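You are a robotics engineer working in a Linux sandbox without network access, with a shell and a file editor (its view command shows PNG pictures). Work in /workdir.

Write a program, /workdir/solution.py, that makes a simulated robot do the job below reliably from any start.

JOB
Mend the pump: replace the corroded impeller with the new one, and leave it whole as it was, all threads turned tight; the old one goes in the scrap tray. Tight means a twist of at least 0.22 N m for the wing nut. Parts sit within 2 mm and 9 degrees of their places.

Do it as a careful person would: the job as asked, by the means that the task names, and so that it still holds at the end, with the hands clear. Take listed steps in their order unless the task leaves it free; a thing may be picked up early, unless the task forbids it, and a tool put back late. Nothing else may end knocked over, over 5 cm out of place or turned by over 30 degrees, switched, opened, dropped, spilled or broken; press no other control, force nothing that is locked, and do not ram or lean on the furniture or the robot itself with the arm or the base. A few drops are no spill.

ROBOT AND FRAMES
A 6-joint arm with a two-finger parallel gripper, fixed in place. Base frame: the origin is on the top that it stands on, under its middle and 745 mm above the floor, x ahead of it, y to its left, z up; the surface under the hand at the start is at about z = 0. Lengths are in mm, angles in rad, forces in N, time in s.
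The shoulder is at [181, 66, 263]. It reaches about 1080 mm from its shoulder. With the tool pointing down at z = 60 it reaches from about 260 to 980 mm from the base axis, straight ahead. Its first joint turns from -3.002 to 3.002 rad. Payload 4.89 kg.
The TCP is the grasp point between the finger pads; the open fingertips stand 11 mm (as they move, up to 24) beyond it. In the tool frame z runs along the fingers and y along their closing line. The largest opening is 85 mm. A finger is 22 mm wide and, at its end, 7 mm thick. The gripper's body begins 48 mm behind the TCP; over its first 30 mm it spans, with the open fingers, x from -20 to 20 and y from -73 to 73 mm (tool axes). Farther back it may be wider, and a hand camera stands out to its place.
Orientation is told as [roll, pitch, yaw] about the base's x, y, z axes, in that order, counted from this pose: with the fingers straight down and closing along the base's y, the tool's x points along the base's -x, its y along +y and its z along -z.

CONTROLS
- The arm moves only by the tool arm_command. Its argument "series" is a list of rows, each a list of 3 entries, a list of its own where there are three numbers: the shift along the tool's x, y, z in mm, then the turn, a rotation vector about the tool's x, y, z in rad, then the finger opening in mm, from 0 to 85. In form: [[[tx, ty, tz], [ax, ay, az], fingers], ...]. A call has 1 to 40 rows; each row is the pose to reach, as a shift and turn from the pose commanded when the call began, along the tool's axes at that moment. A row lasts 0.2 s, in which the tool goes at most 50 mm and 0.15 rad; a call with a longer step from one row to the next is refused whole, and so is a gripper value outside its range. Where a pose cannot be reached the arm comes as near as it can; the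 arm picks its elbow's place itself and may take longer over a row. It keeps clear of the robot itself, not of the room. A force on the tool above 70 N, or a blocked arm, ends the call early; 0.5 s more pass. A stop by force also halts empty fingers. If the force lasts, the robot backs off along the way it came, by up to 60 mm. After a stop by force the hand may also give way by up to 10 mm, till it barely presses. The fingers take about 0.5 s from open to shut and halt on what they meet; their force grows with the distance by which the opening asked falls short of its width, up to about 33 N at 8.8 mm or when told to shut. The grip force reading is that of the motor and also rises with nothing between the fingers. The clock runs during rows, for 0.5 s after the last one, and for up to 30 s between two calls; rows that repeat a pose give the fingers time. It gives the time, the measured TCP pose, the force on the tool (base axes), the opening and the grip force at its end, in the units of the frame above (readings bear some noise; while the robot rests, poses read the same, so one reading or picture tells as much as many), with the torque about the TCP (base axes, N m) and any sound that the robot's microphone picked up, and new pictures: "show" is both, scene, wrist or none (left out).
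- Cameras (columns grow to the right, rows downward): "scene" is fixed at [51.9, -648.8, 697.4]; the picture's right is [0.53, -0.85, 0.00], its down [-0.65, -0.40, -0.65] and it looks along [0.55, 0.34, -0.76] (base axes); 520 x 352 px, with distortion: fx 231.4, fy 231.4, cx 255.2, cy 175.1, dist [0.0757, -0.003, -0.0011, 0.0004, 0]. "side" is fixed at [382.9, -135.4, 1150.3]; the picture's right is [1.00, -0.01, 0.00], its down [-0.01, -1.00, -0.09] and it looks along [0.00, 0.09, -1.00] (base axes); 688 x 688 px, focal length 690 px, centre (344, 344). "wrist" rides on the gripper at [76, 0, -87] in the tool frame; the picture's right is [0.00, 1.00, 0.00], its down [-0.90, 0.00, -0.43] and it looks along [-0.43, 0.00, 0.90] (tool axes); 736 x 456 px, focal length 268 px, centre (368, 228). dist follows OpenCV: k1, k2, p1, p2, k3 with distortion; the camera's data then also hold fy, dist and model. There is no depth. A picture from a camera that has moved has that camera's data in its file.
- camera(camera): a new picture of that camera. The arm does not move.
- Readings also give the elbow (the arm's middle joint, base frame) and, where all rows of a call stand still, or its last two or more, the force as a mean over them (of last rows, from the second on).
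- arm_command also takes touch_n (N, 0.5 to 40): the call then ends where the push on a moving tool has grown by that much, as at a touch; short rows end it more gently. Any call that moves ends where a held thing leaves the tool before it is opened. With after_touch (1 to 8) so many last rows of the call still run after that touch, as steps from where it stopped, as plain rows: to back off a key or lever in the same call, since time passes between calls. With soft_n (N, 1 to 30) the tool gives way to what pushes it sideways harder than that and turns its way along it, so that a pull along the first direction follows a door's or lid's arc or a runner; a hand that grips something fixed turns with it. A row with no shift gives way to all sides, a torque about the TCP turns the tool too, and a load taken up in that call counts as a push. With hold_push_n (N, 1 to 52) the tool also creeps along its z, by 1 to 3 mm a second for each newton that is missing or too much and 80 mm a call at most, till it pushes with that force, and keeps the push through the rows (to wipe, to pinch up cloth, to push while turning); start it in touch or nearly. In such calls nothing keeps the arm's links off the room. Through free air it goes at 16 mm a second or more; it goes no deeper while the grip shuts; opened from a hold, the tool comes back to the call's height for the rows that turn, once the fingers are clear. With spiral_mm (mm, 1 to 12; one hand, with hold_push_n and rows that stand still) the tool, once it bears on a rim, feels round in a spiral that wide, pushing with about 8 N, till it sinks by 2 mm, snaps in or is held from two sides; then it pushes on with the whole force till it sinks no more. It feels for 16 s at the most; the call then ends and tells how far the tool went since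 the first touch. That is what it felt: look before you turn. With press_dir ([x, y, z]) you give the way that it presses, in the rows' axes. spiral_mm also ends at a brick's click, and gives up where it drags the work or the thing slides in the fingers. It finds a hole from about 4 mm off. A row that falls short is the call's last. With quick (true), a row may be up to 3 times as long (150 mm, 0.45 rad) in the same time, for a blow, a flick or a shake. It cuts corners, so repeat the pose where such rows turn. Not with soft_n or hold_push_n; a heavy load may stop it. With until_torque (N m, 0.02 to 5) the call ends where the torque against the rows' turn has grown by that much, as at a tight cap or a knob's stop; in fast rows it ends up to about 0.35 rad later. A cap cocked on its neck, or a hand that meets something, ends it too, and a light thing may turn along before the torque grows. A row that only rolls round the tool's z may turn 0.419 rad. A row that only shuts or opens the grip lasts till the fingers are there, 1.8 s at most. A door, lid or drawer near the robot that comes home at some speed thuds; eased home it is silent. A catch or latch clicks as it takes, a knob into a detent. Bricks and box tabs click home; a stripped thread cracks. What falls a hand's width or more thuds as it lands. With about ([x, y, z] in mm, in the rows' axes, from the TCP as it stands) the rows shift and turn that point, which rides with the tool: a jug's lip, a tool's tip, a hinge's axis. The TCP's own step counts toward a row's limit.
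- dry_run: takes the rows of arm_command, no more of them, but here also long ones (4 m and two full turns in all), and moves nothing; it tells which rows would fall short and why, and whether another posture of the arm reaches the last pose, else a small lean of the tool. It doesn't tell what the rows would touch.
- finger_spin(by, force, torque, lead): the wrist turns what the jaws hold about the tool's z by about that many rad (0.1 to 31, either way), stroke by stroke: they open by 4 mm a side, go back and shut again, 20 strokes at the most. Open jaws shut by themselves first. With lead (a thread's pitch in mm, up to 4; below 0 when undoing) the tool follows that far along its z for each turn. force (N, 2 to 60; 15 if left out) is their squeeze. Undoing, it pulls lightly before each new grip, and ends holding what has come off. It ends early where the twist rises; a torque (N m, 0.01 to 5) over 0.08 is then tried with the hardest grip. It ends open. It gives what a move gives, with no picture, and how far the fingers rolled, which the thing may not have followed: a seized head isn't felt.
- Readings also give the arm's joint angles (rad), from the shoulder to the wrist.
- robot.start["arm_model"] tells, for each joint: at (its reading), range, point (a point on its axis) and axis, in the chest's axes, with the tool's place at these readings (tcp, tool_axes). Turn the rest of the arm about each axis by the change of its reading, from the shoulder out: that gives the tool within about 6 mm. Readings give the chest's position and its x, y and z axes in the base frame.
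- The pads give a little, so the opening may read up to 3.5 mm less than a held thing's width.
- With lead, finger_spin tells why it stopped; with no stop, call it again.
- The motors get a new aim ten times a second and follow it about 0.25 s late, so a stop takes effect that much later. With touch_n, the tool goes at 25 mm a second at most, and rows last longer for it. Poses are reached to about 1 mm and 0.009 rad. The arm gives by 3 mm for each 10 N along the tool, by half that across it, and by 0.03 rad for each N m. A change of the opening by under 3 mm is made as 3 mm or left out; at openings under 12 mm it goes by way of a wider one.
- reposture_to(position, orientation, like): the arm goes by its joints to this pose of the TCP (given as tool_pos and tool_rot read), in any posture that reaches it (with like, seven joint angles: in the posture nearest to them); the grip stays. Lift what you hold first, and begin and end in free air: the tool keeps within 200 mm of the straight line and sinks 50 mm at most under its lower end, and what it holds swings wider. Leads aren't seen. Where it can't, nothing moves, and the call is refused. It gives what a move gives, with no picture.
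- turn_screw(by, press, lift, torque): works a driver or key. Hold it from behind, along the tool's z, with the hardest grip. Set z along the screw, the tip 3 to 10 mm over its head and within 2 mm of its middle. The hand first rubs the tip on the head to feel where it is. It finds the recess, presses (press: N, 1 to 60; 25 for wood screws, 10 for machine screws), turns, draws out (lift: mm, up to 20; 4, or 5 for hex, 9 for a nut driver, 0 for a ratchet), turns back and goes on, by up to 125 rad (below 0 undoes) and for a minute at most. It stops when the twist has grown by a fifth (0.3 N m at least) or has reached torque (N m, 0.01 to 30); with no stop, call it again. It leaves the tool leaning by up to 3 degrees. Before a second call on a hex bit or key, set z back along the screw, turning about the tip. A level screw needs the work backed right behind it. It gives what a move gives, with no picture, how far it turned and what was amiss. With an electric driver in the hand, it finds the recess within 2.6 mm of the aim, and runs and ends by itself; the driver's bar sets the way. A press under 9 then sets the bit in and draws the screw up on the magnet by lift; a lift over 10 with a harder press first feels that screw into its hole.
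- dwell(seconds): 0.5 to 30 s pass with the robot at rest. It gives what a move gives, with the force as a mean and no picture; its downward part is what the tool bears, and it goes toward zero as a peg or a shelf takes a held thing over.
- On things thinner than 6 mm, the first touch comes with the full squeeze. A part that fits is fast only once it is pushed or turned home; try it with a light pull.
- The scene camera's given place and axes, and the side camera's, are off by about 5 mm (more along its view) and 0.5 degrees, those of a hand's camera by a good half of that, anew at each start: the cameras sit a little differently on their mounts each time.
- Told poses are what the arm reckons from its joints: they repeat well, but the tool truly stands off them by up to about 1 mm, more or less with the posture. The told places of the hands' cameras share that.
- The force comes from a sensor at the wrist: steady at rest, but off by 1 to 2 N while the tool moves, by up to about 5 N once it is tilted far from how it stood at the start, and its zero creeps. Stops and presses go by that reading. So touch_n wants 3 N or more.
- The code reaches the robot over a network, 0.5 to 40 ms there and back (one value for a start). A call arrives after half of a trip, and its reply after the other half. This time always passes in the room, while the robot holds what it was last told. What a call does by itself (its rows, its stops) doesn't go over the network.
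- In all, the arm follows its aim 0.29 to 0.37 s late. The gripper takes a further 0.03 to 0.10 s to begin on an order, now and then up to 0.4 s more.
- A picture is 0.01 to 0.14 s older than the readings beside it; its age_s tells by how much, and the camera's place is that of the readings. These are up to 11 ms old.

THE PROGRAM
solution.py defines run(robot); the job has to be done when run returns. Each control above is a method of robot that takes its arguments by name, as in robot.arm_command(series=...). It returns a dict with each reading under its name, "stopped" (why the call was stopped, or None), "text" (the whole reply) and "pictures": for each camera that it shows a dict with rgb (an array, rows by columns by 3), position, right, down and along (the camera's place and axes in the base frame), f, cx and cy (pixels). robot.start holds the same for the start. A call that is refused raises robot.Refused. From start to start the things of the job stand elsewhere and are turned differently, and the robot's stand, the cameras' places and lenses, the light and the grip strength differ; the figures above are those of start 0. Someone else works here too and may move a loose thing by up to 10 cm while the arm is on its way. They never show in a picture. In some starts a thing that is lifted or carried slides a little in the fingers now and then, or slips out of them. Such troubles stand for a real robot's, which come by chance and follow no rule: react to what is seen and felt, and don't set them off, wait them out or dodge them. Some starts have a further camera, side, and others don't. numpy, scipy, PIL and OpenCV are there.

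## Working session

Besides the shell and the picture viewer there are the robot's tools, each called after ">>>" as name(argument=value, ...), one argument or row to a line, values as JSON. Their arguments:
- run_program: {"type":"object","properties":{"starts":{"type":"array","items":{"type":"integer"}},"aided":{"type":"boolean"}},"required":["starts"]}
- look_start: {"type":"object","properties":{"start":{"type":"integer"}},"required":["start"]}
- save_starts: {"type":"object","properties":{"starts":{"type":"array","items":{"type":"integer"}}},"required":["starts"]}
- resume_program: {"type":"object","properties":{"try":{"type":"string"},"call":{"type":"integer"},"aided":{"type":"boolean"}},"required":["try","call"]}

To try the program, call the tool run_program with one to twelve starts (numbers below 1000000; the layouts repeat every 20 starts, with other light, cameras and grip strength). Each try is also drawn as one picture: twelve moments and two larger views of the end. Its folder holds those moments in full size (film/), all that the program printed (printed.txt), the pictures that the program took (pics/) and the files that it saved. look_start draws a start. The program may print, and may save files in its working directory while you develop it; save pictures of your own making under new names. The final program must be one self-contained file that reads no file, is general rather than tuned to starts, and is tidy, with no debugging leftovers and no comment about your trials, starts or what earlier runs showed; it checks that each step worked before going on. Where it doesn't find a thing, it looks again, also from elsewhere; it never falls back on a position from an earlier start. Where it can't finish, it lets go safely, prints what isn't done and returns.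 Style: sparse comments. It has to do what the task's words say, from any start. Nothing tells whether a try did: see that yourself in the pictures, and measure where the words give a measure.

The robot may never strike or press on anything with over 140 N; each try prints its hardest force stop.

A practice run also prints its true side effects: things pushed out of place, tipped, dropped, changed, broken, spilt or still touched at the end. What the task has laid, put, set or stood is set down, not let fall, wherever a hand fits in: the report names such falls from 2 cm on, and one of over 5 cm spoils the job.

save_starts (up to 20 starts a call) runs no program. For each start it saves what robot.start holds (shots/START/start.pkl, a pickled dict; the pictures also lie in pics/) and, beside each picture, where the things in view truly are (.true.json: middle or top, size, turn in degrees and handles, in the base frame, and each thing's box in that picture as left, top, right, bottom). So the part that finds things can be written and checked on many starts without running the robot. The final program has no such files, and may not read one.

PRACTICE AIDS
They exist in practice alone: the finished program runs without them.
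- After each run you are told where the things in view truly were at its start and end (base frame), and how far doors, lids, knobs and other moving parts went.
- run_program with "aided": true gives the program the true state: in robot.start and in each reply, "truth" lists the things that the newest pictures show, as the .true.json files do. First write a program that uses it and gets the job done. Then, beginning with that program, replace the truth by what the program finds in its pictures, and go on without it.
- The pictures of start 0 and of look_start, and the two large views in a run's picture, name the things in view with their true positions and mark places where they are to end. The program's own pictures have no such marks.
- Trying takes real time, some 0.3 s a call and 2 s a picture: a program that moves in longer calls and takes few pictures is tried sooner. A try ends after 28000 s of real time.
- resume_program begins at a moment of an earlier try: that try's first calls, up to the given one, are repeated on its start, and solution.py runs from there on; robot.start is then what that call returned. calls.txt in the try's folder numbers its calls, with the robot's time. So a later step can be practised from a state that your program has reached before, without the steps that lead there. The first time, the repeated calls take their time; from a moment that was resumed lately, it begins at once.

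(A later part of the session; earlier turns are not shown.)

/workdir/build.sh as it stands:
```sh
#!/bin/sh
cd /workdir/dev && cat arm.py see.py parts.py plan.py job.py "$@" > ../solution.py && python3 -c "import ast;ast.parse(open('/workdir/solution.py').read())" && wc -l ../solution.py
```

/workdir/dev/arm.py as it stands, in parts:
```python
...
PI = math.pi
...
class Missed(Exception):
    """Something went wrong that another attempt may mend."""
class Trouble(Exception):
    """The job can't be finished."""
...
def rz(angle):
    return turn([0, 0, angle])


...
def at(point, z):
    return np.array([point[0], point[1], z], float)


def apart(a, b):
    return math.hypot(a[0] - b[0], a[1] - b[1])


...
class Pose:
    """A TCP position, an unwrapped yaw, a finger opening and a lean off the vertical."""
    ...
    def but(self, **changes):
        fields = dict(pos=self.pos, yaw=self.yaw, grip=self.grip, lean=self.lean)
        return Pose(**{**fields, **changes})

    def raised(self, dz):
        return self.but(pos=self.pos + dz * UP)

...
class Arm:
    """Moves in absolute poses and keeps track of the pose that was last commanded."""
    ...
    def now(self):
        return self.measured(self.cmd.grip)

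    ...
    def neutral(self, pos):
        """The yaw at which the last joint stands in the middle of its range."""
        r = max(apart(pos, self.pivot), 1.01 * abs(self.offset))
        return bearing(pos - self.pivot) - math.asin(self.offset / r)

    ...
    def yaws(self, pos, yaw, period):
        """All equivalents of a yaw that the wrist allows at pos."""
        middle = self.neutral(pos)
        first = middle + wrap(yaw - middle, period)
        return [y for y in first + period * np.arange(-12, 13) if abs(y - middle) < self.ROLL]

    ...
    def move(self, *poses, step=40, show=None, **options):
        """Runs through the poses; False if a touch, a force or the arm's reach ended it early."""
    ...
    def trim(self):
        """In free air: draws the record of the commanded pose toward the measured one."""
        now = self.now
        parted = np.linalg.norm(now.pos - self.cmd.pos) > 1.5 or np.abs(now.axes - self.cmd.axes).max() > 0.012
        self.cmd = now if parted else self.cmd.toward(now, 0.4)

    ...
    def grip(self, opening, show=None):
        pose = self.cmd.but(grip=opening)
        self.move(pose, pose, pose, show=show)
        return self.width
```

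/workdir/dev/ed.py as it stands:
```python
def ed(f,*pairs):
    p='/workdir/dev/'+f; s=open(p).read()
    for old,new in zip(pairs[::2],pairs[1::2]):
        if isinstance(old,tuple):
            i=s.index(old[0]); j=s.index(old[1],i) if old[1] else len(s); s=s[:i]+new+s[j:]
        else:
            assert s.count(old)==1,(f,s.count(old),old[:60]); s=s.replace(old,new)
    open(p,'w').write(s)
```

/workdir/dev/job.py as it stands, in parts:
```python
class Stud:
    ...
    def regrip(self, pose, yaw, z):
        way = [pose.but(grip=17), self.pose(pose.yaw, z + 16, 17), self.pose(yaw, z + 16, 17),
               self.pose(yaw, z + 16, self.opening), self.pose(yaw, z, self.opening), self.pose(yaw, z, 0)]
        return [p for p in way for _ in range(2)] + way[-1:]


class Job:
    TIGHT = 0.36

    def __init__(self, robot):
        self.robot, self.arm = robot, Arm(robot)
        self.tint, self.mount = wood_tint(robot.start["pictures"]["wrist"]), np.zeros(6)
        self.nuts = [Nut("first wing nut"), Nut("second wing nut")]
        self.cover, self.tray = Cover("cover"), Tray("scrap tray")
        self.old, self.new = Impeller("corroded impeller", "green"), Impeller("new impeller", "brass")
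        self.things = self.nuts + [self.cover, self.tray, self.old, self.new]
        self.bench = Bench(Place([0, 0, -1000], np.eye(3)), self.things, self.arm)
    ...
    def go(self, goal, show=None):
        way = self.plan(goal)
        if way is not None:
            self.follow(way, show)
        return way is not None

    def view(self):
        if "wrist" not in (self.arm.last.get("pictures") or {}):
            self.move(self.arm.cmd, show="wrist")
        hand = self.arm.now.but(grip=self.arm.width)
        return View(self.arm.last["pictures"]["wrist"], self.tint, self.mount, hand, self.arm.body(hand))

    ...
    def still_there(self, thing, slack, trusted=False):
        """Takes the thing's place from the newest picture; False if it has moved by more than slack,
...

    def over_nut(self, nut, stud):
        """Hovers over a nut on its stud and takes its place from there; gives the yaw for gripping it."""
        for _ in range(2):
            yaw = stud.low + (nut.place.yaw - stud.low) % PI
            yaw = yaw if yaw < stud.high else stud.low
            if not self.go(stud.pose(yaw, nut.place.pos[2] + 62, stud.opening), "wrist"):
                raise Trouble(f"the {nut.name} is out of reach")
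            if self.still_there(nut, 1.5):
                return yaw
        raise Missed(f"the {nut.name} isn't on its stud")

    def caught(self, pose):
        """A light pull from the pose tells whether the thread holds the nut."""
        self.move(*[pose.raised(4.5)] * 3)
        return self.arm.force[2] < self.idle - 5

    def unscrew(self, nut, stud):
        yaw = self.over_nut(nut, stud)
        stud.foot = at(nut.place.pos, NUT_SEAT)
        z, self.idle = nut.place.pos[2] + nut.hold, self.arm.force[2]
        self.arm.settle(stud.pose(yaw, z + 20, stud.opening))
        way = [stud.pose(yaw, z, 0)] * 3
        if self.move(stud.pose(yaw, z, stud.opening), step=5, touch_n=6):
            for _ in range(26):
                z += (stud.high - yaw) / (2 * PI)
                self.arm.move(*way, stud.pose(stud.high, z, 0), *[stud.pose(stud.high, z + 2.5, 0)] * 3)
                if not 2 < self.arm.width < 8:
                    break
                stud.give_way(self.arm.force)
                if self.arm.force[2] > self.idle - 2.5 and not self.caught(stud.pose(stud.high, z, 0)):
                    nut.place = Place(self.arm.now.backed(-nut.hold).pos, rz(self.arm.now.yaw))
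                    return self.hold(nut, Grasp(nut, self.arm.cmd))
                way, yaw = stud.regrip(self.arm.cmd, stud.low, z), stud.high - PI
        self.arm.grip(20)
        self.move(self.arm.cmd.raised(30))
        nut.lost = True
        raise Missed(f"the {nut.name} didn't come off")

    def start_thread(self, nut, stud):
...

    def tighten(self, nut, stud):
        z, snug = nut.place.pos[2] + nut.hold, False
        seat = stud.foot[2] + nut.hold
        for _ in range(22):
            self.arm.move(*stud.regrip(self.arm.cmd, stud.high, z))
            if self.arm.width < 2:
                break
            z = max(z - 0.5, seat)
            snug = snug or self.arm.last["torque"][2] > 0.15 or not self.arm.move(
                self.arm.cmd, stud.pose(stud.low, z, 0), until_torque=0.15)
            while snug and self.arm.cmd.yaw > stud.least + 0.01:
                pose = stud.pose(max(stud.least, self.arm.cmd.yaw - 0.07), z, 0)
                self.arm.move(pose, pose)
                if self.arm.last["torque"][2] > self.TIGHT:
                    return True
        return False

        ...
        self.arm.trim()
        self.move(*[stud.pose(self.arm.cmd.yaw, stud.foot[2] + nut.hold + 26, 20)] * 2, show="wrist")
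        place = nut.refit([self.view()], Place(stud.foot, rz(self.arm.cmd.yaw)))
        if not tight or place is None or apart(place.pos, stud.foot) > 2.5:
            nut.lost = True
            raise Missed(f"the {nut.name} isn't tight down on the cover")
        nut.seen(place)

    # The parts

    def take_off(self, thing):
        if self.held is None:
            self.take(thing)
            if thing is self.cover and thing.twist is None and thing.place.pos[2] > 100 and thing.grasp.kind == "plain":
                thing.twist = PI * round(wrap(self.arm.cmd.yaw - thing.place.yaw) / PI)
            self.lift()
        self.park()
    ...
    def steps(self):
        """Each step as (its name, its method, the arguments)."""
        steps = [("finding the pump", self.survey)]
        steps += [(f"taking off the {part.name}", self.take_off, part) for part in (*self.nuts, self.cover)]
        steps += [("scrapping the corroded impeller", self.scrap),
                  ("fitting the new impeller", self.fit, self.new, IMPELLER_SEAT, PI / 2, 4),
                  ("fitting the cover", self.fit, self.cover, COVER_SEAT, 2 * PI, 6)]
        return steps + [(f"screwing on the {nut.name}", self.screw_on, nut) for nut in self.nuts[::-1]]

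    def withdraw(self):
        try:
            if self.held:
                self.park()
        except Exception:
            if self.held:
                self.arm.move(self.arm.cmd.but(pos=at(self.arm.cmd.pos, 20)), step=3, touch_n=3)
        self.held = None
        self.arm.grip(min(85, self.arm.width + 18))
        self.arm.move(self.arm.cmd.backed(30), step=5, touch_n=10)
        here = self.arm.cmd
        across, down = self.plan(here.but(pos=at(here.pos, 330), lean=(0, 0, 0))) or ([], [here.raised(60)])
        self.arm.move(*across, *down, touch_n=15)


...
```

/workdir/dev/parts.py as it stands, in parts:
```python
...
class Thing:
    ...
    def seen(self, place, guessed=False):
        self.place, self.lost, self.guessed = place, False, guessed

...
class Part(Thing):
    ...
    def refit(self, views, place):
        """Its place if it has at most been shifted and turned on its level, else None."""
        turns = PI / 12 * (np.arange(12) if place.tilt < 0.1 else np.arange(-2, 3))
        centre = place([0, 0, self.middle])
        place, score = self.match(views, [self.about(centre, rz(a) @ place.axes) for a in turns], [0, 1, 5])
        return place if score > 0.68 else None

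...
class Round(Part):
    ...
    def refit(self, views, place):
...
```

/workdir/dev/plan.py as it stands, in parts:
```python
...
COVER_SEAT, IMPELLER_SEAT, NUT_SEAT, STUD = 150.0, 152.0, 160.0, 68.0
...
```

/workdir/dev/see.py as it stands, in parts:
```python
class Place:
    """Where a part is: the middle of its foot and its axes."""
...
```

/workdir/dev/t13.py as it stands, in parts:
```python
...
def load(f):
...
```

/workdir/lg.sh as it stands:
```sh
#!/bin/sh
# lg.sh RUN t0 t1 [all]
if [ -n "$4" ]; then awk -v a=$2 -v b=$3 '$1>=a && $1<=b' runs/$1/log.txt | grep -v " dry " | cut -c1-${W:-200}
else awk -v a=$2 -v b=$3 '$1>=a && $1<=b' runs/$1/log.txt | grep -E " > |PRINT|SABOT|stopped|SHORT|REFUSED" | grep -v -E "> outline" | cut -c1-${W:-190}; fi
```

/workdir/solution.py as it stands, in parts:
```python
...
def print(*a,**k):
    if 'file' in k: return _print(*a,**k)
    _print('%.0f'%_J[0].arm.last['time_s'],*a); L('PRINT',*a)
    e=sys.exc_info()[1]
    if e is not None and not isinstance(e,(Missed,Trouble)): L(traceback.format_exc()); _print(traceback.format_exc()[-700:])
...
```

>>> run_program(
  starts=[95,96,97,98,99,100,101,102,103,104,105,106],
  aided=true,
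)

```text
start 95: the program ran to its end; ended at 702 s after 224 calls; force stops 0; side effects: none; picture: runs/043_start95/film.png
truly, at the start (base frame, mm): new impeller middle [126.0, -619.0, 13.0], turned -114.0 degrees; pump cover middle [197.0, -500.0, 176.0], turned -90.0 degrees; wing nut middle [212.0, -432.0, 171.0], turned -90.0 degrees; wing nut middle [212.0, -568.0, 171.0], turned -90.0 degrees; corroded impeller middle [212.0, -500.0, 165.0], turned -90.0 degrees; scrap tray inside top [274.0, -667.0, 4.0], turned 7.0 degrees; pump leaflet middle [574.0, -96.0, 133.0], turned -94.0 degrees
truly, at the end (base frame, mm): new impeller middle [212.0, -500.0, 165.0], turned 90.0 degrees; pump cover middle [197.0, -500.0, 176.0], turned -90.0 degrees; wing nut middle [212.0, -432.0, 171.0], turned -61.0 degrees; wing nut middle [212.0, -568.0, 171.0], turned -8.0 degrees; corroded impeller middle [274.0, -667.0, 17.0], turned -105.0 degrees; scrap tray inside top [274.0, -667.0, 4.0], turned 7.0 degrees; scrap tray middle [274.0, -667.0, 14.0], turned 7.0 degrees
694 The pump is mended.

start 96: the program ran to its end; ended at 685 s after 222 calls; force stops 0; side effects: none; picture: runs/043_start96/film.png
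truly, at the start (base frame, mm): new impeller middle [166.0, -649.0, 13.0], turned -151.0 degrees; pump cover middle [147.0, -450.0, 176.0], turned -90.0 degrees; wing nut middle [162.0, -382.0, 171.0], turned -90.0 degrees; wing nut middle [162.0, -518.0, 171.0], turned -90.0 degrees; corroded impeller middle [162.0, -450.0, 165.0], turned -90.0 degrees; scrap tray inside top [265.0, -775.0, 4.0], turned -90.0 degrees
truly, at the end (base frame, mm): new impeller middle [162.0, -450.0, 165.0], turned -93.0 degrees; pump cover middle [147.0, -450.0, 176.0], turned -90.0 degrees; wing nut middle [162.0, -382.0, 171.0], turned -68.0 degrees; wing nut middle [162.0, -518.0, 171.0], turned -18.0 degrees; corroded impeller middle [265.0, -774.0, 17.0], turned -85.0 degrees; scrap tray inside top [265.0, -775.0, 4.0], turned -90.0 degrees; scrap tray middle [265.0, -775.0, 14.0], turned -90.0 degrees
677 The pump is mended.

start 97: the program ran to its end; ended at 692 s after 224 calls; force stops 0; side effects: none; picture: runs/043_start97/film.png
truly, at the start (base frame, mm): new impeller middle [553.0, -243.0, 13.0], turned 91.0 degrees; pump cover middle [281.0, -285.0, 176.0], turned -45.0 degrees; wing nut middle [243.0, -226.0, 171.0], turned -45.0 degrees; wing nut middle [339.0, -322.0, 171.0], turned -45.0 degrees; corroded impeller middle [291.0, -274.0, 165.0], turned -45.0 degrees; scrap tray inside top [594.0, -431.0, 4.0], turned -45.0 degrees
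truly, at the end (base frame, mm): new impeller middle [291.0, -274.0, 165.0], turned 45.0 degrees; pump cover middle [281.0, -285.0, 176.0], turned -45.0 degrees; wing nut middle [243.0, -226.0, 171.0], turned -51.0 degrees; wing nut middle [339.0, -322.0, 171.0], turned 9.0 degrees; corroded impeller middle [596.0, -431.0, 17.0], turned -50.0 degrees; scrap tray inside top [594.0, -431.0, 4.0], turned -45.0 degrees; scrap tray middle [594.0, -431.0, 14.0], turned -45.0 degrees
684 The pump is mended.

start 98: the program ran to its end; ended at 745 s after 236 calls; force stops 0; side effects: none; picture: runs/043_start98/film.png
truly, at the start (base frame, mm): new impeller middle [495.0, -326.0, 13.0], turned -173.0 degrees; pump cover middle [351.0, -214.0, 176.0], turned -45.0 degrees; wing nut middle [314.0, -156.0, 171.0], turned -45.0 degrees; wing nut middle [410.0, -252.0, 171.0], turned -45.0 degrees; corroded impeller middle [362.0, -204.0, 165.0], turned -45.0 degrees; scrap tray inside top [665.0, -361.0, 4.0], turned -45.0 degrees
truly, at the end (base frame, mm): new impeller middle [362.0, -204.0, 165.0], turned -134.0 degrees; pump cover middle [351.0, -215.0, 176.0], turned -45.0 degrees; wing nut middle [314.0, -156.0, 171.0], turned -30.0 degrees; wing nut middle [410.0, -252.0, 171.0], turned 27.0 degrees; corroded impeller middle [663.0, -361.0, 17.0], turned -41.0 degrees; scrap tray inside top [665.0, -361.0, 4.0], turned -45.0 degrees; scrap tray middle [665.0, -361.0, 14.0], turned -45.0 degrees
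365 Trying again: the new impeller wasn't where it had been seen
737 The pump is mended.

start 99: the program ran to its end; ended at 677 s after 220 calls; force stops 0; side effects: none; picture: runs/043_start99/film.png
truly, at the start (base frame, mm): new impeller middle [476.0, -365.0, 13.0], turned 24.0 degrees; pump cover middle [351.0, -214.0, 176.0], turned -45.0 degrees; wing nut middle [314.0, -156.0, 171.0], turned -45.0 degrees; wing nut middle [410.0, -252.0, 171.0], turned -45.0 degrees; corroded impeller middle [362.0, -204.0, 165.0], turned -45.0 degrees; scrap tray inside top [665.0, -361.0, 4.0], turned -45.0 degrees
truly, at the end (base frame, mm): new impeller middle [362.0, -204.0, 165.0], turned -47.0 degrees; pump cover middle [352.0, -214.0, 176.0], turned -45.0 degrees; wing nut middle [314.0, -156.0, 171.0], turned -26.0 degrees; wing nut middle [410.0, -252.0, 171.0], turned 25.0 degrees; corroded impeller middle [665.0, -360.0, 17.0], turned -42.0 degrees; scrap tray inside top [665.0, -361.0, 4.0], turned -45.0 degrees; scrap tray middle [665.0, -361.0, 14.0], turned -45.0 degrees
669 The pump is mended.

start 100: the program ran to its end; ended at 706 s after 224 calls; force stops 0; side effects: none; picture: runs/043_start100/film.png
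truly, at the start (base frame, mm): new impeller middle [560.0, -93.0, 13.0], turned 31.0 degrees; pump cover middle [387.0, -179.0, 176.0], turned -45.0 degrees; wing nut middle [349.0, -120.0, 171.0], turned -45.0 degrees; wing nut middle [445.0, -216.0, 171.0], turned -45.0 degrees; corroded impeller middle [397.0, -168.0, 165.0], turned -45.0 degrees; scrap tray inside top [643.0, -202.0, 4.0], turned 142.0 degrees
truly, at the end (base frame, mm): new impeller middle [397.0, -168.0, 165.0], turned 45.0 degrees; pump cover middle [387.0, -179.0, 176.0], turned -45.0 degrees; wing nut middle [349.0, -120.0, 171.0], turned -18.0 degrees; wing nut middle [445.0, -216.0, 171.0], turned 12.0 degrees; corroded impeller middle [643.0, -202.0, 17.0], turned -31.0 degrees; scrap tray inside top [643.0, -202.0, 4.0], turned 142.0 degrees; scrap tray middle [643.0, -202.0, 14.0], turned 142.0 degrees
697 The pump is mended.

start 101: the program ran to its end; ended at 697 s after 215 calls; force stops 0; side effects: none; picture: runs/043_start101/film.png
truly, at the start (base frame, mm): new impeller middle [460.0, -323.0, 13.0], turned 34.0 degrees; pump cover middle [316.0, -179.0, 176.0], turned -45.0 degrees; wing nut middle [279.0, -120.0, 171.0], turned -45.0 degrees; wing nut middle [375.0, -216.0, 171.0], turned -45.0 degrees; corroded impeller middle [327.0, -168.0, 165.0], turned -45.0 degrees; scrap tray inside top [629.0, -325.0, 4.0], turned -45.0 degrees
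truly, at the end (base frame, mm): new impeller middle [327.0, -168.0, 165.0], turned 136.0 degrees; pump cover middle [316.0, -179.0, 176.0], turned -45.0 degrees; wing nut middle [279.0, -120.0, 171.0], turned -29.0 degrees; wing nut middle [375.0, -216.0, 171.0], turned 23.0 degrees; corroded impeller middle [629.0, -326.0, 17.0], turned -41.0 degrees; scrap tray inside top [629.0, -325.0, 4.0], turned -45.0 degrees; scrap tray middle [629.0, -325.0, 14.0], turned -45.0 degrees
688 The pump is mended.

start 102: the program ran to its end; ended at 807 s after 256 calls; force stops 0; side effects: none; picture: runs/043_start102/film.png
truly, at the start (base frame, mm): new impeller middle [618.0, -286.0, 13.0], turned 178.0 degrees; pump cover middle [351.0, -356.0, 176.0], turned -45.0 degrees; wing nut middle [314.0, -297.0, 171.0], turned -45.0 degrees; wing nut middle [410.0, -393.0, 171.0], turned -45.0 degrees; corroded impeller middle [362.0, -345.0, 165.0], turned -45.0 degrees; scrap tray inside top [665.0, -502.0, 4.0], turned -45.0 degrees
truly, at the end (base frame, mm): new impeller middle [362.0, -345.0, 165.0], turned 135.0 degrees; pump cover middle [351.0, -356.0, 176.0], turned -45.0 degrees; wing nut middle [314.0, -297.0, 171.0], turned -37.0 degrees; wing nut middle [410.0, -393.0, 171.0], turned 13.0 degrees; corroded impeller middle [664.0, -505.0, 17.0], turned -49.0 degrees; scrap tray inside top [665.0, -502.0, 4.0], turned -45.0 degrees; scrap tray middle [665.0, -502.0, 14.0], turned -45.0 degrees
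277 Trying again: the second wing nut slipped out
799 The pump is mended.

start 103: the program ran to its end; ended at 681 s after 222 calls; force stops 0; side effects: none; picture: runs/043_start103/film.png
truly, at the start (base frame, mm): new impeller middle [410.0, -390.0, 13.0], turned -150.0 degrees; pump cover middle [245.0, -320.0, 176.0], turned -45.0 degrees; wing nut middle [208.0, -262.0, 171.0], turned -45.0 degrees; wing nut middle [304.0, -358.0, 171.0], turned -45.0 degrees; corroded impeller middle [256.0, -310.0, 165.0], turned -45.0 degrees; scrap tray inside top [559.0, -467.0, 4.0], turned -45.0 degrees
truly, at the end (base frame, mm): new impeller middle [256.0, -310.0, 165.0], turned -136.0 degrees; pump cover middle [246.0, -321.0, 176.0], turned -45.0 degrees; wing nut middle [208.0, -262.0, 171.0], turned -56.0 degrees; wing nut middle [304.0, -358.0, 171.0], turned 5.0 degrees; corroded impeller middle [559.0, -468.0, 17.0], turned -50.0 degrees; scrap tray inside top [559.0, -467.0, 4.0], turned -45.0 degrees; scrap tray middle [559.0, -467.0, 14.0], turned -45.0 degrees
672 The pump is mended.

start 104: the program ran to its end; ended at 671 s after 220 calls; force stops 0; side effects: none; picture: runs/043_start104/film.png
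truly, at the start (base frame, mm): new impeller middle [473.0, -306.0, 13.0], turned -54.0 degrees; pump cover middle [281.0, -285.0, 176.0], turned -45.0 degrees; wing nut middle [243.0, -226.0, 171.0], turned -45.0 degrees; wing nut middle [339.0, -322.0, 171.0], turned -45.0 degrees; corroded impeller middle [291.0, -274.0, 165.0], turned -45.0 degrees; scrap tray inside top [594.0, -431.0, 4.0], turned -45.0 degrees; scrap tray middle [594.0, -431.0, 14.0], turned -45.0 degrees
truly, at the end (base frame, mm): new impeller middle [291.0, -274.0, 165.0], turned -46.0 degrees; pump cover middle [281.0, -285.0, 176.0], turned -45.0 degrees; wing nut middle [243.0, -226.0, 171.0], turned -47.0 degrees; wing nut middle [339.0, -322.0, 171.0], turned -6.0 degrees; corroded impeller middle [594.0, -431.0, 17.0], turned -50.0 degrees; scrap tray inside top [594.0, -431.0, 4.0], turned -45.0 degrees; scrap tray middle [594.0, -431.0, 14.0], turned -45.0 degrees
663 The pump is mended.

start 105: the program ran to its end; ended at 740 s after 240 calls; force stops 0; side effects: none; picture: runs/043_start105/film.png
truly, at the start (base frame, mm): new impeller middle [675.0, -307.0, 13.0], turned -150.0 degrees; pump cover middle [422.0, -356.0, 176.0], turned -45.0 degrees; wing nut middle [385.0, -297.0, 171.0], turned -45.0 degrees; wing nut middle [481.0, -393.0, 171.0], turned -45.0 degrees; corroded impeller middle [433.0, -345.0, 165.0], turned -45.0 degrees; scrap tray inside top [643.0, -502.0, 4.0], turned 25.0 degrees; scrap tray middle [643.0, -502.0, 14.0], turned 25.0 degrees
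truly, at the end (base frame, mm): new impeller middle [433.0, -345.0, 165.0], turned -135.0 degrees; pump cover middle [422.0, -356.0, 176.0], turned -45.0 degrees; wing nut middle [385.0, -297.0, 171.0], turned -32.0 degrees; wing nut middle [481.0, -393.0, 171.0], turned 18.0 degrees; corroded impeller middle [642.0, -501.0, 17.0], turned -7.0 degrees; scrap tray inside top [643.0, -502.0, 4.0], turned 25.0 degrees; scrap tray middle [643.0, -502.0, 14.0], turned 25.0 degrees
331 Trying again: the corroded impeller wasn't where it had been seen
732 The pump is mended.

start 106: the program ran to its end; ended at 702 s after 224 calls; force stops 0; side effects: none; picture: runs/043_start106/film.png
truly, at the start (base frame, mm): new impeller middle [463.0, -218.0, 13.0], turned -132.0 degrees; pump cover middle [281.0, -214.0, 176.0], turned -45.0 degrees; wing nut middle [243.0, -156.0, 171.0], turned -45.0 degrees; wing nut middle [339.0, -252.0, 171.0], turned -45.0 degrees; corroded impeller middle [291.0, -204.0, 165.0], turned -45.0 degrees; scrap tray inside top [537.0, -354.0, 4.0], turned 106.0 degrees
truly, at the end (base frame, mm): new impeller middle [292.0, -204.0, 165.0], turned -135.0 degrees; pump cover middle [280.0, -215.0, 176.0], turned -45.0 degrees; wing nut middle [243.0, -156.0, 171.0], turned -42.0 degrees; wing nut middle [339.0, -252.0, 171.0], turned -6.0 degrees; corroded impeller middle [537.0, -355.0, 17.0], turned -50.0 degrees; scrap tray inside top [537.0, -354.0, 4.0], turned 106.0 degrees; scrap tray middle [537.0, -354.0, 14.0], turned 106.0 degrees
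693 The pump is mended.
```

```bash
cd /workdir && W=170 ./lg.sh 043_start105 320 335 all | grep -E "refit|PRINT|outline"; cat dev/probe.py | head -30; tail -3 runs/043_start97/calls.txt | cut -c1-200; for f in runs/04[0-3]_*/log.txt; do grep -B1 "screw_on/[a-z_]* .*" $f >/dev/null; awk '/screw_on\/tighten/{for(i=1;i<=NF;i++) if($i=="Tz") t=$(i+1); f=1; next} f&&!/tighten/{printf "%s ",t; f=0}' $f; done; echo
```

```text
 323.5 #84   > outline [0.138, 0.061, 0.001, -0.0, -0.0, 0.0] share 0.80
 323.5 #84   > outline [0.18, -0.46, 0.001, -0.0, -0.0, -0.001] share 0.70
 323.5 #84   > refit corroded impeller [432.8, -345.6, 152.0] y45.8 t0 TRUE [433.0, -345.0, 165.0] y-45.0 t0 0.2s
 326.4 #85   > outline [-0.317, -1.008, 0.001, -0.0, -0.0, -0.001] share 0.67
 326.4 #85   > outline [-0.044, -0.194, 0.001, -0.0, -0.0, -0.053] share 0.54
 326.4 #85   > refit corroded impeller [432.4, -345.3, 152.0] y46.2 t0 TRUE [433.0, -345.0, 165.0] y-45.0 t0 0.4s
 329.0 #86   > outline [-0.167, 1.138, 0.0, -0.0, -0.0, 0.0] share 0.54
 329.0 #86   > outline [0.003, -0.196, 0.0, -0.0, -0.0, 0.007] share 0.25
 329.0 #86   > refit corroded impeller None TRUE [433.0, -345.0, 165.0] y-45.0 t0 0.2s
 331.4 #88 PRINT Trying again: the corroded impeller wasn't where it had been seen


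# ---- dev harness: plans grasps of make-believe nuts near the base
import re
DATA=[]
_rc=Arm.reaches
def _reaches(s,*poses):
    ways,a=[],s.cmd
    for b in poses:
        n=max(1,math.ceil(abs(b.yaw-a.yaw)/1.5)); ways+=[a.toward(b,(i+1)/n) for i in range(n)]; a=b
    class Rb:
        Refused=s.robot.Refused
        def dry_run(_,series):
            rep=real.r.dry_run(series=series); m=rep.get('would fall short','')
            DATA.append(([(p.pos,p.yaw,p.grip,p.lean) for p in [s.cmd]+ways],m)); return rep
    real=s.robot; s.robot=Rb()
    try: return _rc(s,*poses)
    finally: s.robot=real
def _probe(robot):
    s=Job(robot); s.persist(s.survey); Arm.reaches=_reaches
    rng=np.random.default_rng(1); n=Nut('x'); s.things.append(n); k=0
    while k<14:
        q=at(s.arm.pivot,0)+rng.uniform(215,330)*heading(bearing(s.bench.pump.pos-s.arm.pivot)+rng.uniform(-.8,.8))
        if s.bench.top(q[None],14)[0]>0 or s.bench.lookup(s.bench.leeway,q)<30 or (q[0]<125 and q[1]>-210): continue
        k+=1; n.seen(Place(q,rz(rng.uniform(0,3)))); res='NONE'
        for i,g in enumerate(itertools.islice(grasps(n,s.bench),100)):
            if s.plan(g.pose.backed(65),g.pose): res='%d %s'%(i,g.kind); break
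        print('r %.0f'%apart(q,s.arm.pivot),s.bench.pump.local(q).round()[:2],res)
    pickle.dump(DATA,open('probe.pkl','wb'))
_run=_probe
222 687.5 s arm_command
223 687.6 s dry_run
224 692.4 s arm_command
0.4 0.38 0.38 0.38 0.46 0.45 0.38 0.42 0.44 0.37 0.43 0.4 0.44 0.37 0.38 0.37 0.38 0.47 0.4 0.37 0.37 0.38 0.38 0.37 0.41 0.39 0.44 0.4 0.37 0.39 0.46 0.42 0.38 0.43 0.41 0.37 0.39 0.39 0.41 0.41 0.41 0.47 0.38 0.37 0.42 0.37 0.37 0.41 0.41 0.4 0.38 0.38 0.42 0.38 0.41 0.38 0.38 0.37 0.41 0.39 0.42 0.37 0.4 0.37 0.43 0.41 0.41 0.44 0.39 0.38 0.37 0.43 0.38 0.41 0.37 0.37 0.43 0.37 0.39 0.47 0.38 0.4 0.42 0.48 0.39 0.41 0.38 0.44 0.4 0.37 0.4 0.37 0.37 0.39 
```

```bash
cd /workdir && cat > dev/tight.py <<'E'


def run(robot):
    import pickle
    robot.start.setdefault("arm_model", pickle.load(open('/workdir/shots/17/start.pkl','rb'))["arm_model"])
    arm = Arm(robot)
    arm.move(arm.cmd.raised(1), show="wrist")
    for x, y, yaw in ((243.0, -226.0, -51.0), (339.0, -322.0, 9.0)):
        p = np.array([x, y, 196.0])
        a = min(arm.yaws(p, math.radians(yaw), PI), key=lambda v: abs(v - arm.neutral(p)))
        arm.move(Pose(at(p, 260), a, 17), Pose(at(p, 260), a, 17), Pose(p, a, 17), Pose(p, a, 17), step=15)
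        arm.grip(0)
        out = ['w %.1f' % arm.width]
        for sign, n in ((-1, 5), (1, 22)):
            for k in range(n):
                q = arm.cmd.but(yaw=arm.cmd.yaw + sign * 0.03)
                arm.move(q, q)
                out.append('%.0f:%.2f' % (math.degrees(arm.now.yaw - a), arm.last['torque'][2]))
        print(*out)
        arm.grip(17); arm.move(arm.cmd.raised(64))
E
cat dev/arm.py dev/tight.py > solution.py
```

```text
(no output)
```

>>> resume_program(
  try="043_start97",
  call=224,
  aided=true,
)

```text
start 97: the program ran to its end; ended at 768 s after 63 calls; force stops 0; side effects: none; picture: runs/044_start97/film.png
truly, at the start (base frame, mm): new impeller middle [553.0, -243.0, 13.0], turned 91.0 degrees; pump cover middle [281.0, -285.0, 176.0], turned -45.0 degrees; wing nut middle [243.0, -226.0, 171.0], turned -45.0 degrees; wing nut middle [339.0, -322.0, 171.0], turned -45.0 degrees; corroded impeller middle [291.0, -274.0, 165.0], turned -45.0 degrees; scrap tray inside top [594.0, -431.0, 4.0], turned -45.0 degrees
truly, at the end (base frame, mm): new impeller middle [291.0, -274.0, 165.0], turned 45.0 degrees; pump cover middle [281.0, -285.0, 176.0], turned -45.0 degrees; wing nut middle [243.0, -226.0, 171.0], turned -23.0 degrees; wing nut middle [339.0, -322.0, 171.0], turned 38.0 degrees; corroded impeller middle [596.0, -431.0, 17.0], turned -50.0 degrees; scrap tray inside top [594.0, -431.0, 4.0], turned -45.0 degrees; scrap tray middle [594.0, -431.0, 14.0], turned -45.0 degrees
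w 3.9 -1:0.36 -2:0.60 -4:0.79 -5:0.76 -7:0.80 -6:0.67 -5:0.26 -4:-0.19 -3:-0.50 -1:-0.65 1:-0.65 2:-0.58 4:-0.63 6:-0.54 8:-0.49 9:-0.55 11:-0.47 13:-0.46 15:-0.42 17:-0.49 18:-0.40 20:-0.41 22:-0.43 24:-0.30 25:-0.27 27:-0.29 29:-0.29
w 3.9 -1:0.25 -3:0.21 -5:0.20 -6:0.22 -8:0.19 -7:-0.08 -6:-0.21 -4:-0.18 -2:-0.26 -0:-0.15 2:-0.20 3:-0.18 5:-0.15 7:-0.11 8:-0.11 10:-0.13 12:-0.13 14:-0.12 15:-0.10 17:-0.11 19:-0.10 20:-0.10 22:-0.09 24:-0.06 26:-0.09 27:-0.10 29:-0.07
```

```bash
cd /workdir && grep -E "tighten|screw_on" runs/043_start97/log.txt | cut -c1-190 | awk '{print}' | tail -75 | grep -v "w 17\|dry" | cut -c1-175 | tail -62; sed -i 's/for x, y, yaw in ((243.0, -226.0, -51.0), (339.0, -322.0, 9.0)):/for x, y, yaw in ((339.0, -322.0, 9.0), (243.0, -226.0, -51.0)):/' dev/tight.py; cat dev/arm.py dev/tight.py > solution.py
```

```text
 494.4 #150 screw_on/tighten 9 {'until_torque': 0.15} [243.0, -226.6, 198.4] [0.0, 0.0, -2.94] w 3.9 F [0.3, -0.8, 0.4] Tz 0.04    
 496.8 #151 screw_on/tighten 20  [243.3, -226.7, 198.0] [0.0, 0.0, 0.21] w 3.9 F [0.19, 0.01, 0.55] Tz 0.02    
 502.2 #152 screw_on/tighten 9 {'until_torque': 0.15} [243.1, -226.7, 197.5] [0.0, 0.0, -2.94] w 3.9 F [0.1, -0.3, 0.3] Tz 0.02    
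 504.6 #153 screw_on/tighten 20  [243.2, -226.5, 197.6] [0.0, 0.0, 0.2] w 3.9 F [0.2, -0.15, 0.4] Tz 0.01    
 510.1 #154 screw_on/tighten 9 {'until_torque': 0.15} [243.0, -226.5, 197.1] [-0.0, -0.0, -2.93] w 3.9 F [0.6, -0.6, 0.1] Tz 0.04    
 512.5 #155 screw_on/tighten 20  [242.9, -226.7, 196.7] [0.0, 0.0, 0.2] w 3.9 F [0.19, -0.04, 0.14] Tz -0.02    
 518.0 #156 screw_on/tighten 9 {'until_torque': 0.15} [242.7, -226.7, 196.2] [-0.0, -0.0, -2.94] w 3.9 F [0.3, 0.2, 0.5] Tz 0.03    
 520.4 #157 screw_on/tighten 20  [242.9, -226.7, 196.7] [0.0, 0.0, 0.2] w 3.9 F [-0.26, -1.06, 0.86] Tz -0.01    
 525.8 #158 screw_on/tighten 9 {'until_torque': 0.15} [242.7, -226.7, 196.2] [0.0, -0.0, -2.93] w 3.9 F [0.4, -0.2, 0.5] Tz 0.06    
 528.3 #159 screw_on/tighten 20  [242.9, -226.6, 196.2] [0.0, 0.0, 0.2] w 3.9 F [0.07, -0.14, 0.84] Tz 0.02    
 533.7 #160 screw_on/tighten 9 {'until_torque': 0.15} [243.2, -226.6, 195.7] [-0.0, 0.0, -0.52] w 3.9 F [0.4, -0.2, 1.2] Tz -0.22 stopped in row 5: the torque grew by the amou
 535.1 #161 screw_on/tighten 2  [243.2, -226.6, 195.7] [-0.0, 0.0, -0.56] w 3.9 F [1.1, -1.5, 0.6] Tz 0.2    
 536.2 #162 screw_on/tighten 2  [243.2, -226.6, 195.7] [-0.0, 0.0, -0.63] w 3.9 F [-0.8, 1.2, 2.3] Tz 0.19    
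 537.2 #163 screw_on/tighten 2  [243.2, -226.6, 195.7] [-0.0, 0.0, -0.7] w 3.9 F [-0.4, -0.8, 0.2] Tz 0.28    
 538.3 #164 screw_on/tighten 2  [243.2, -226.6, 195.7] [-0.0, 0.0, -0.77] w 4.5 F [-1.6, 2.0, 3.0] Tz 0.3    
 539.3 #165 screw_on/tighten 2  [243.2, -226.6, 195.7] [-0.0, 0.0, -0.84] w 4.5 F [-0.9, 2.1, 2.7] Tz 0.33    
 540.4 #166 screw_on/tighten 2  [243.2, -226.6, 195.7] [-0.0, 0.0, -0.91] w 4.5 F [-0.4, 1.5, 2.9] Tz 0.4    
 541.4 #167 run/screw_on 3  [243.2, -226.7, 195.7] [-0.0, 0.0, -0.9] w 20.1 F [0.29, -0.47, 0.28] Tz -0.01    
 543.7 #168 run/screw_on 2  [242.2, -226.6, 222.6] [0.0, -0.0, -0.92] w 20.1 F [0.2, -0.2, -0.4] Tz -0.03    d032_screw_on
 559.7 #177 screw_on/start_thread 20  [339.6, -323.1, 219.3] [0.0, -0.0, 0.39] w 3.9 F [0.39, -0.65, 0.35] Tz 0.02    
 564.4 #178 screw_on/start_thread 2  [339.8, -323.3, 214.5] [0.0, -0.0, 0.4] w 3.9 F [0.5, -0.8, 0.3] Tz 0.0    
 565.5 #179 screw_on/start_thread 2 {'hold_push_n': 8, 'spiral_mm': 4} [339.5, -322.8, 202.0] [-0.0, -0.0, 0.4] w 3.9 F [-0.67, 0.25, 6.85] Tz -0.01 stopped in row 2: it sank 
 571.6 #180 screw_on/start_thread 24  [339.1, -323.1, 201.5] [0.0, -0.0, -2.74] w 3.9 F [0.6, 0.1, 4.6] Tz 0.03    
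 578.4 #182 screw_on/tighten 20  [339.4, -322.5, 200.9] [0.0, 0.0, 0.4] w 3.9 F [0.29, 0.12, 0.88] Tz -0.02    
 584.2 #183 screw_on/tighten 9 {'until_torque': 0.15} [338.9, -322.8, 200.5] [0.0, -0.0, -2.75] w 3.9 F [-0.4, -0.3, 0.2] Tz 0.02    
 586.6 #184 screw_on/tighten 20  [339.0, -322.8, 200.4] [0.0, 0.0, 0.4] w 3.9 F [0.31, -0.28, 0.79] Tz 0.0    
 592.0 #185 screw_on/tighten 9 {'until_torque': 0.15} [339.4, -322.5, 200.0] [0.0, -0.0, -2.75] w 3.9 F [1.0, -0.1, 0.9] Tz 0.03    
 594.5 #186 screw_on/tighten 20  [339.4, -322.6, 200.1] [0.0, 0.0, 0.4] w 3.9 F [-0.74, 0.28, -0.01] Tz 0.0    
 599.9 #187 screw_on/tighten 9 {'until_torque': 0.15} [339.2, -322.6, 199.5] [0.0, -0.0, -2.74] w 3.9 F [0.1, 0.0, 0.0] Tz 0.04    
 602.4 #188 screw_on/tighten 20  [339.3, -322.6, 199.8] [0.0, 0.0, 0.39] w 3.9 F [0.27, 0.03, 0.38] Tz -0.03    
 607.7 #189 screw_on/tighten 9 {'until_torque': 0.15} [339.3, -322.7, 199.1] [0.0, -0.0, -2.74] w 3.9 F [0.3, -0.3, 0.9] Tz 0.03    
 610.6 #190 screw_on/tighten 20  [339.4, -322.8, 199.1] [0.0, 0.0, 0.4] w 3.9 F [0.33, -0.03, 0.96] Tz 0.04    
 615.9 #191 screw_on/tighten 9 {'until_torque': 0.15} [339.1, -322.8, 198.6] [0.0, 0.0, -2.75] w 3.9 F [-1.0, -0.6, 0.8] Tz 0.03    
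 618.4 #192 screw_on/tighten 20  [339.1, -323.1, 198.6] [0.0, 0.0, 0.4] w 3.9 F [-0.77, -0.25, 0.81] Tz -0.03    
 623.7 #193 screw_on/tighten 9 {'until_torque': 0.15} [339.5, -322.9, 198.1] [0.0, 0.0, -2.74] w 3.9 F [0.1, -1.0, 0.8] Tz 0.03    
 626.2 #194 screw_on/tighten 20  [339.4, -322.9, 198.1] [0.0, 0.0, 0.4] w 3.9 F [0.05, -0.13, 0.34] Tz -0.01    
 631.5 #195 screw_on/tighten 9 {'until_torque': 0.15} [339.2, -322.7, 197.6] [0.0, 0.0, -2.74] w 3.9 F [0.0, -0.4, 0.3] Tz 0.04    
 634.4 #196 screw_on/tighten 20  [339.3, -322.8, 197.8] [0.0, 0.0, 0.4] w 3.9 F [0.52, -0.19, 0.59] Tz 0.02    
 639.7 #197 screw_on/tighten 9 {'until_torque': 0.15} [339.3, -322.6, 197.3] [0.0, 0.0, -2.74] w 3.9 F [-0.3, -0.5, 0.8] Tz 0.03    
 642.2 #198 screw_on/tighten 20  [339.3, -322.7, 197.3] [0.0, 0.0, 0.39] w 3.9 F [0.02, -0.43, 0.59] Tz 0.0    
 647.6 #199 screw_on/tighten 9 {'until_torque': 0.15} [339.2, -322.8, 196.8] [0.0, 0.0, -2.74] w 3.9 F [0.7, -1.3, 0.9] Tz 0.03    
 650.0 #200 screw_on/tighten 20  [339.4, -322.8, 196.2] [0.0, 0.0, 0.4] w 3.9 F [0.13, -0.8, 0.15] Tz -0.03    
 655.7 #201 screw_on/tighten 9 {'until_torque': 0.15} [339.4, -322.8, 195.7] [0.0, 0.0, -2.75] w 3.9 F [0.0, -0.7, 0.4] Tz 0.03    
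 658.1 #202 screw_on/tighten 20  [339.4, -322.8, 196.4] [0.0, 0.0, 0.39] w 3.9 F [-0.01, -0.63, 0.55] Tz -0.03    
 663.5 #203 screw_on/tighten 9 {'until_torque': 0.15} [339.4, -322.7, 196.0] [0.0, -0.0, -1.96] w 3.9 F [0.2, -0.4, 1.5] Tz -0.12 stopped in row 8: the torque grew by the amou
 665.8 #204 screw_on/tighten 2  [339.4, -322.7, 196.0] [0.0, -0.0, -2.02] w 3.9 F [0.0, -0.9, 0.2] Tz 0.1    
 666.9 #205 screw_on/tighten 2  [339.4, -322.7, 196.0] [0.0, -0.0, -2.1] w 3.9 F [-0.2, 0.1, 0.6] Tz 0.09    
 667.9 #206 screw_on/tighten 2  [339.4, -322.7, 196.0] [0.0, -0.0, -2.16] w 3.9 F [0.1, -0.2, 1.8] Tz 0.16    
 669.0 #207 screw_on/tighten 2  [339.4, -322.7, 196.0] [0.0, -0.0, -2.23] w 3.9 F [-0.1, 0.1, 2.7] Tz 0.1    
 670.0 #208 screw_on/tighten 2  [339.4, -322.7, 196.0] [0.0, -0.0, -2.3] w 3.9 F [-0.2, 0.7, 2.9] Tz 0.13    
 671.1 #209 screw_on/tighten 2  [339.4, -322.7, 196.0] [0.0, -0.0, -2.37] w 3.9 F [0.2, -1.2, 1.3] Tz 0.14    
 672.1 #210 screw_on/tighten 2  [339.4, -322.7, 196.0] [0.0, -0.0, -2.44] w 3.9 F [-1.2, -0.7, 1.0] Tz 0.08    
 673.2 #211 screw_on/tighten 2  [339.4, -322.7, 196.0] [0.0, -0.0, -2.51] w 3.9 F [-1.3, -1.0, 0.2] Tz 0.07    
 674.2 #212 screw_on/tighten 2  [339.4, -322.7, 196.0] [0.0, -0.0, -2.58] w 3.9 F [-1.2, -1.1, 0.5] Tz 0.09    
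 675.3 #213 screw_on/tighten 2  [339.4, -322.7, 196.0] [0.0, -0.0, -2.65] w 3.9 F [-0.4, 0.3, 1.4] Tz 0.15    
 676.3 #214 screw_on/tighten 2  [339.4, -322.7, 196.0] [0.0, -0.0, -2.71] w 3.9 F [1.5, -0.4, -0.2] Tz 0.26    
 677.4 #215 screw_on/tighten 2  [339.5, -322.7, 196.0] [0.0, -0.0, -2.78] w 3.9 F [0.5, -0.5, -0.2] Tz 0.26    
 678.4 #216 screw_on/tighten 2  [339.4, -322.7, 196.0] [0.0, -0.0, -2.86] w 4.5 F [-0.4, -0.6, 0.9] Tz 0.33    
 679.5 #217 screw_on/tighten 2  [339.5, -322.7, 196.0] [0.0, -0.0, -2.92] w 4.5 F [-0.6, -1.1, 0.0] Tz 0.27    
 680.5 #218 screw_on/tighten 2  [339.5, -322.7, 196.0] [0.0, -0.0, -2.99] w 4.5 F [-0.3, -1.1, 0.1] Tz 0.37    
 681.6 #219 run/screw_on 3  [339.5, -322.7, 195.9] [0.0, -0.0, -3.01] w 20.1 F [0.17, -0.85, -0.23] Tz 0.0    
 683.0 #220 run/screw_on 2  [339.5, -323.4, 221.9] [0.0, 0.0, -3.01] w 20.1 F [-0.3, -0.2, -0.3] Tz -0.02    d036_screw_on
```

>>> resume_program(
  try="043_start97",
  call=224,
  aided=true,
)

```text
start 97: the program ran to its end; ended at 771 s after 63 calls; force stops 0; side effects: none; picture: runs/045_start97/film.png
truly, at the start (base frame, mm): new impeller middle [553.0, -243.0, 13.0], turned 91.0 degrees; pump cover middle [281.0, -285.0, 176.0], turned -45.0 degrees; wing nut middle [243.0, -226.0, 171.0], turned -45.0 degrees; wing nut middle [339.0, -322.0, 171.0], turned -45.0 degrees; corroded impeller middle [291.0, -274.0, 165.0], turned -45.0 degrees; scrap tray inside top [594.0, -431.0, 4.0], turned -45.0 degrees
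truly, at the end (base frame, mm): new impeller middle [291.0, -274.0, 165.0], turned 45.0 degrees; pump cover middle [281.0, -285.0, 176.0], turned -45.0 degrees; wing nut middle [243.0, -226.0, 171.0], turned -23.0 degrees; wing nut middle [339.0, -322.0, 171.0], turned 38.0 degrees; corroded impeller middle [596.0, -431.0, 17.0], turned -50.0 degrees; scrap tray inside top [594.0, -431.0, 4.0], turned -45.0 degrees; pump leaflet middle [237.0, 154.0, 133.0], turned -40.0 degrees
w 3.9 -1:0.14 -3:0.23 -4:0.30 -6:0.26 -8:0.33 -7:-0.15 -6:-0.21 -4:-0.23 -2:-0.19 -0:-0.20 1:-0.17 3:-0.21 5:-0.20 7:-0.23 8:-0.12 10:-0.24 12:-0.16 14:-0.16 15:-0.21 17:-0.20 19:-0.09 21:-0.07 22:-0.11 24:-0.06 26:-0.08 27:-0.13 29:-0.06
w 3.9 -1:0.32 -2:0.66 -4:0.65 -5:0.73 -7:0.75 -6:0.33 -5:-0.06 -4:-0.42 -3:-0.58 -1:-0.62 1:-0.54 3:-0.53 4:-0.52 6:-0.52 8:-0.49 10:-0.48 11:-0.39 13:-0.45 15:-0.41 17:-0.33 18:-0.30 20:-0.36 22:-0.32 24:-0.22 25:-0.29 27:-0.22 29:-0.27
```

```bash
cd /workdir && cat > /tmp/e.py <<'E'
import sys; sys.path.insert(0,'/workdir/dev')
from ed import ed
ed('job.py',
"    TIGHT = 0.36\n","    SNUG, TIGHT = 0.15, 0.4\n",
('    def over_nut(self, nut, stud):','    def caught('),
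'''    def over_nut(self, nut, stud, end):
        """Hovers over a nut on its stud and takes its place from there. Gives the yaw for gripping it:
        that of its wings, or the named end of the stroke if they lie beyond it."""
        for _ in range(2):
            yaw = stud.low + (nut.place.yaw - stud.low) % PI
            yaw = yaw if yaw < stud.high else end
            if not self.go(stud.pose(yaw, nut.place.pos[2] + 62, stud.opening), "wrist"):
                raise Trouble(f"the {nut.name} is out of reach")
            if self.still_there(nut, 1.5):
                return yaw
        raise Missed(f"the {nut.name} isn't on its stud")

''',
"yaw = self.over_nut(nut, stud)","yaw = self.over_nut(nut, stud, stud.low)",
('    def tighten(self, nut, stud):','    # The parts'),
'''    def turn_home(self, nut, stud, yaw, twist):
        """Strokes from a first grip at yaw: fast till the nut is snug, then by small steps till it takes the twist."""
        z, seat = nut.place.pos[2] + nut.hold, stud.foot[2] + nut.hold
        snug, readings = z < seat + 1, [0.0, 0.0]
        for _ in range(22):
            self.arm.move(*stud.regrip(self.arm.cmd, yaw, z))
            if self.arm.width < 2:
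                break
            z = max(z - 0.5, seat)
            snug = snug or self.arm.last["torque"][2] > self.SNUG or not self.arm.move(
                self.arm.cmd, stud.pose(stud.low, z, 0), until_torque=self.SNUG)
            while snug and self.arm.cmd.yaw > stud.least + 0.01:
                pose = stud.pose(max(stud.least, self.arm.cmd.yaw - (0.04 if readings[-1] > 0.3 else 0.07)), z, 0)
                self.arm.move(pose, pose)
                readings.append(self.arm.last["torque"][2])
                if np.mean(readings[-3:]) > twist:
                    return True
            yaw = min(stud.high, self.arm.cmd.yaw + PI)
        return False

    def turn_and_check(self, nut, stud, yaw, twist):
        home = self.turn_home(nut, stud, yaw, twist)
        self.arm.grip(20)
        self.arm.trim()
        self.move(*[stud.pose(self.arm.cmd.yaw, stud.foot[2] + nut.hold + 26, 20)] * 2, show="wrist")
        place = nut.refit([self.view()], Place(stud.foot, rz(self.arm.cmd.yaw)))
        if not home or place is None or apart(place.pos, stud.foot) > 2.5:
            nut.lost = True
            raise Missed(f"the {nut.name} isn't firmly down on the cover")
        nut.seen(place)

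    def screw_on(self, nut, twist):
        stud = self.studs[self.nuts.index(nut)]
        self.start_thread(nut, stud)
        self.turn_and_check(nut, stud, stud.high, twist)

    def tighten(self, nut):
        stud = self.studs[self.nuts.index(nut)]
        self.turn_and_check(nut, stud, self.over_nut(nut, stud, stud.high), self.TIGHT)

''',
('        """Each step as (its name','    def withdraw('),
'''        """Each step as (its name, its method, the arguments). One nut alone would tip the cover if it were tight."""
        first, second = self.nuts
        return [("finding the pump", self.survey),
                *[(f"taking off the {part.name}", self.take_off, part) for part in (first, second, self.cover)],
                ("scrapping the corroded impeller", self.scrap),
                ("fitting the new impeller", self.fit, self.new, IMPELLER_SEAT, PI / 2, 4),
                ("fitting the cover", self.fit, self.cover, COVER_SEAT, 2 * PI, 6),
                (f"screwing on the {second.name}", self.screw_on, second, self.SNUG),
                (f"screwing on the {first.name}", self.screw_on, first, self.TIGHT),
                (f"tightening the {second.name}", self.tighten, second)]

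''')
E
python3 /tmp/e.py; cat dev/ed.py; cat > dev/twist.py <<'E'


# ---- dev harness: measures what the nuts hold at the end
_wd=Job.withdraw
def _withdraw(s):
    for nut,stud in zip(s.nuts,s.studs):
        yaw=s.over_nut(nut,stud,stud.high); z=stud.foot[2]+nut.hold
        s.arm.move(*stud.regrip(s.arm.cmd,yaw,z)); out=[]
        for k in range(8):
            q=s.arm.cmd.but(yaw=s.arm.cmd.yaw-0.015); s.arm.move(q,q); out.append(s.arm.last['torque'][2])
        print(nut.name[:6],'grip',s.arm.last['finger_force'],'w',s.arm.width,out)
        s.arm.grip(20); s.arm.move(s.arm.cmd.raised(26))
    _wd(s)
Job.withdraw=_withdraw
E
./build.sh debug.py twist.py; grep -n "def over_nut" -B3 -A14 dev/job.py | head -40; grep -n "# The parts" -B3 -A3 dev/job.py; grep -n "def withdraw" -B4 -A2 dev/job.py
```

```text
def ed(f,*pairs):
    p='/workdir/dev/'+f; s=open(p).read()
    for old,new in zip(pairs[::2],pairs[1::2]):
        if isinstance(old,tuple):
            i=s.index(old[0]); j=s.index(old[1],i) if old[1] else len(s); s=s[:i]+new+s[j:]
        else:
            assert s.count(old)==1,(f,s.count(old),old[:60]); s=s.replace(old,new)
    open(p,'w').write(s)
2081 ../solution.py
397-                return
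398-        raise Trouble("the arm can't turn a wing nut there")
399-
400:    def over_nut(self, nut, stud, end):
401-        """Hovers over a nut on its stud and takes its place from there. Gives the yaw for gripping it:
402-        that of its wings, or the named end of the stroke if they lie beyond it."""
403-        for _ in range(2):
404-            yaw = stud.low + (nut.place.yaw - stud.low) % PI
405-            yaw = yaw if yaw < stud.high else end
406-            if not self.go(stud.pose(yaw, nut.place.pos[2] + 62, stud.opening), "wrist"):
407-                raise Trouble(f"the {nut.name} is out of reach")
408-            if self.still_there(nut, 1.5):
409-                return yaw
410-        raise Missed(f"the {nut.name} isn't on its stud")
411-
412-    def caught(self, pose):
413-        """A light pull from the pose tells whether the thread holds the nut."""
414-        self.move(*[pose.raised(4.5)] * 3)
504-        stud = self.studs[self.nuts.index(nut)]
505-        self.turn_and_check(nut, stud, self.over_nut(nut, stud, stud.high), self.TIGHT)
506-
507:    # The parts
508-
509-    def take_off(self, thing):
510-        if self.held is None:
609-                (f"screwing on the {second.name}", self.screw_on, second, self.SNUG),
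610-                (f"screwing on the {first.name}", self.screw_on, first, self.TIGHT),
611-                (f"tightening the {second.name}", self.tighten, second)]
612-
613:    def withdraw(self):
614-        try:
615-            if self.held:
```

```bash
cd /workdir && cat > /tmp/e.py <<'E'
import sys; sys.path.insert(0,'/workdir/dev')
from ed import ed
ed('job.py',"snug, readings = z < seat + 1, [0.0, 0.0]","snug, readings = z < seat + 1, []",
"""                pose = stud.pose(max(stud.least, self.arm.cmd.yaw - (0.04 if readings[-1] > 0.3 else 0.07)), z, 0)
""","""                step = 0.04 if max(readings, default=0) > 0.3 else 0.07
                pose = stud.pose(max(stud.least, self.arm.cmd.yaw - step), z, 0)
""","if np.mean(readings[-3:]) > twist:","if len(readings) > 1 and np.mean(readings[-3:]) > twist:")
E
python3 /tmp/e.py; ./build.sh debug.py twist.py
```

```text
2082 ../solution.py
```

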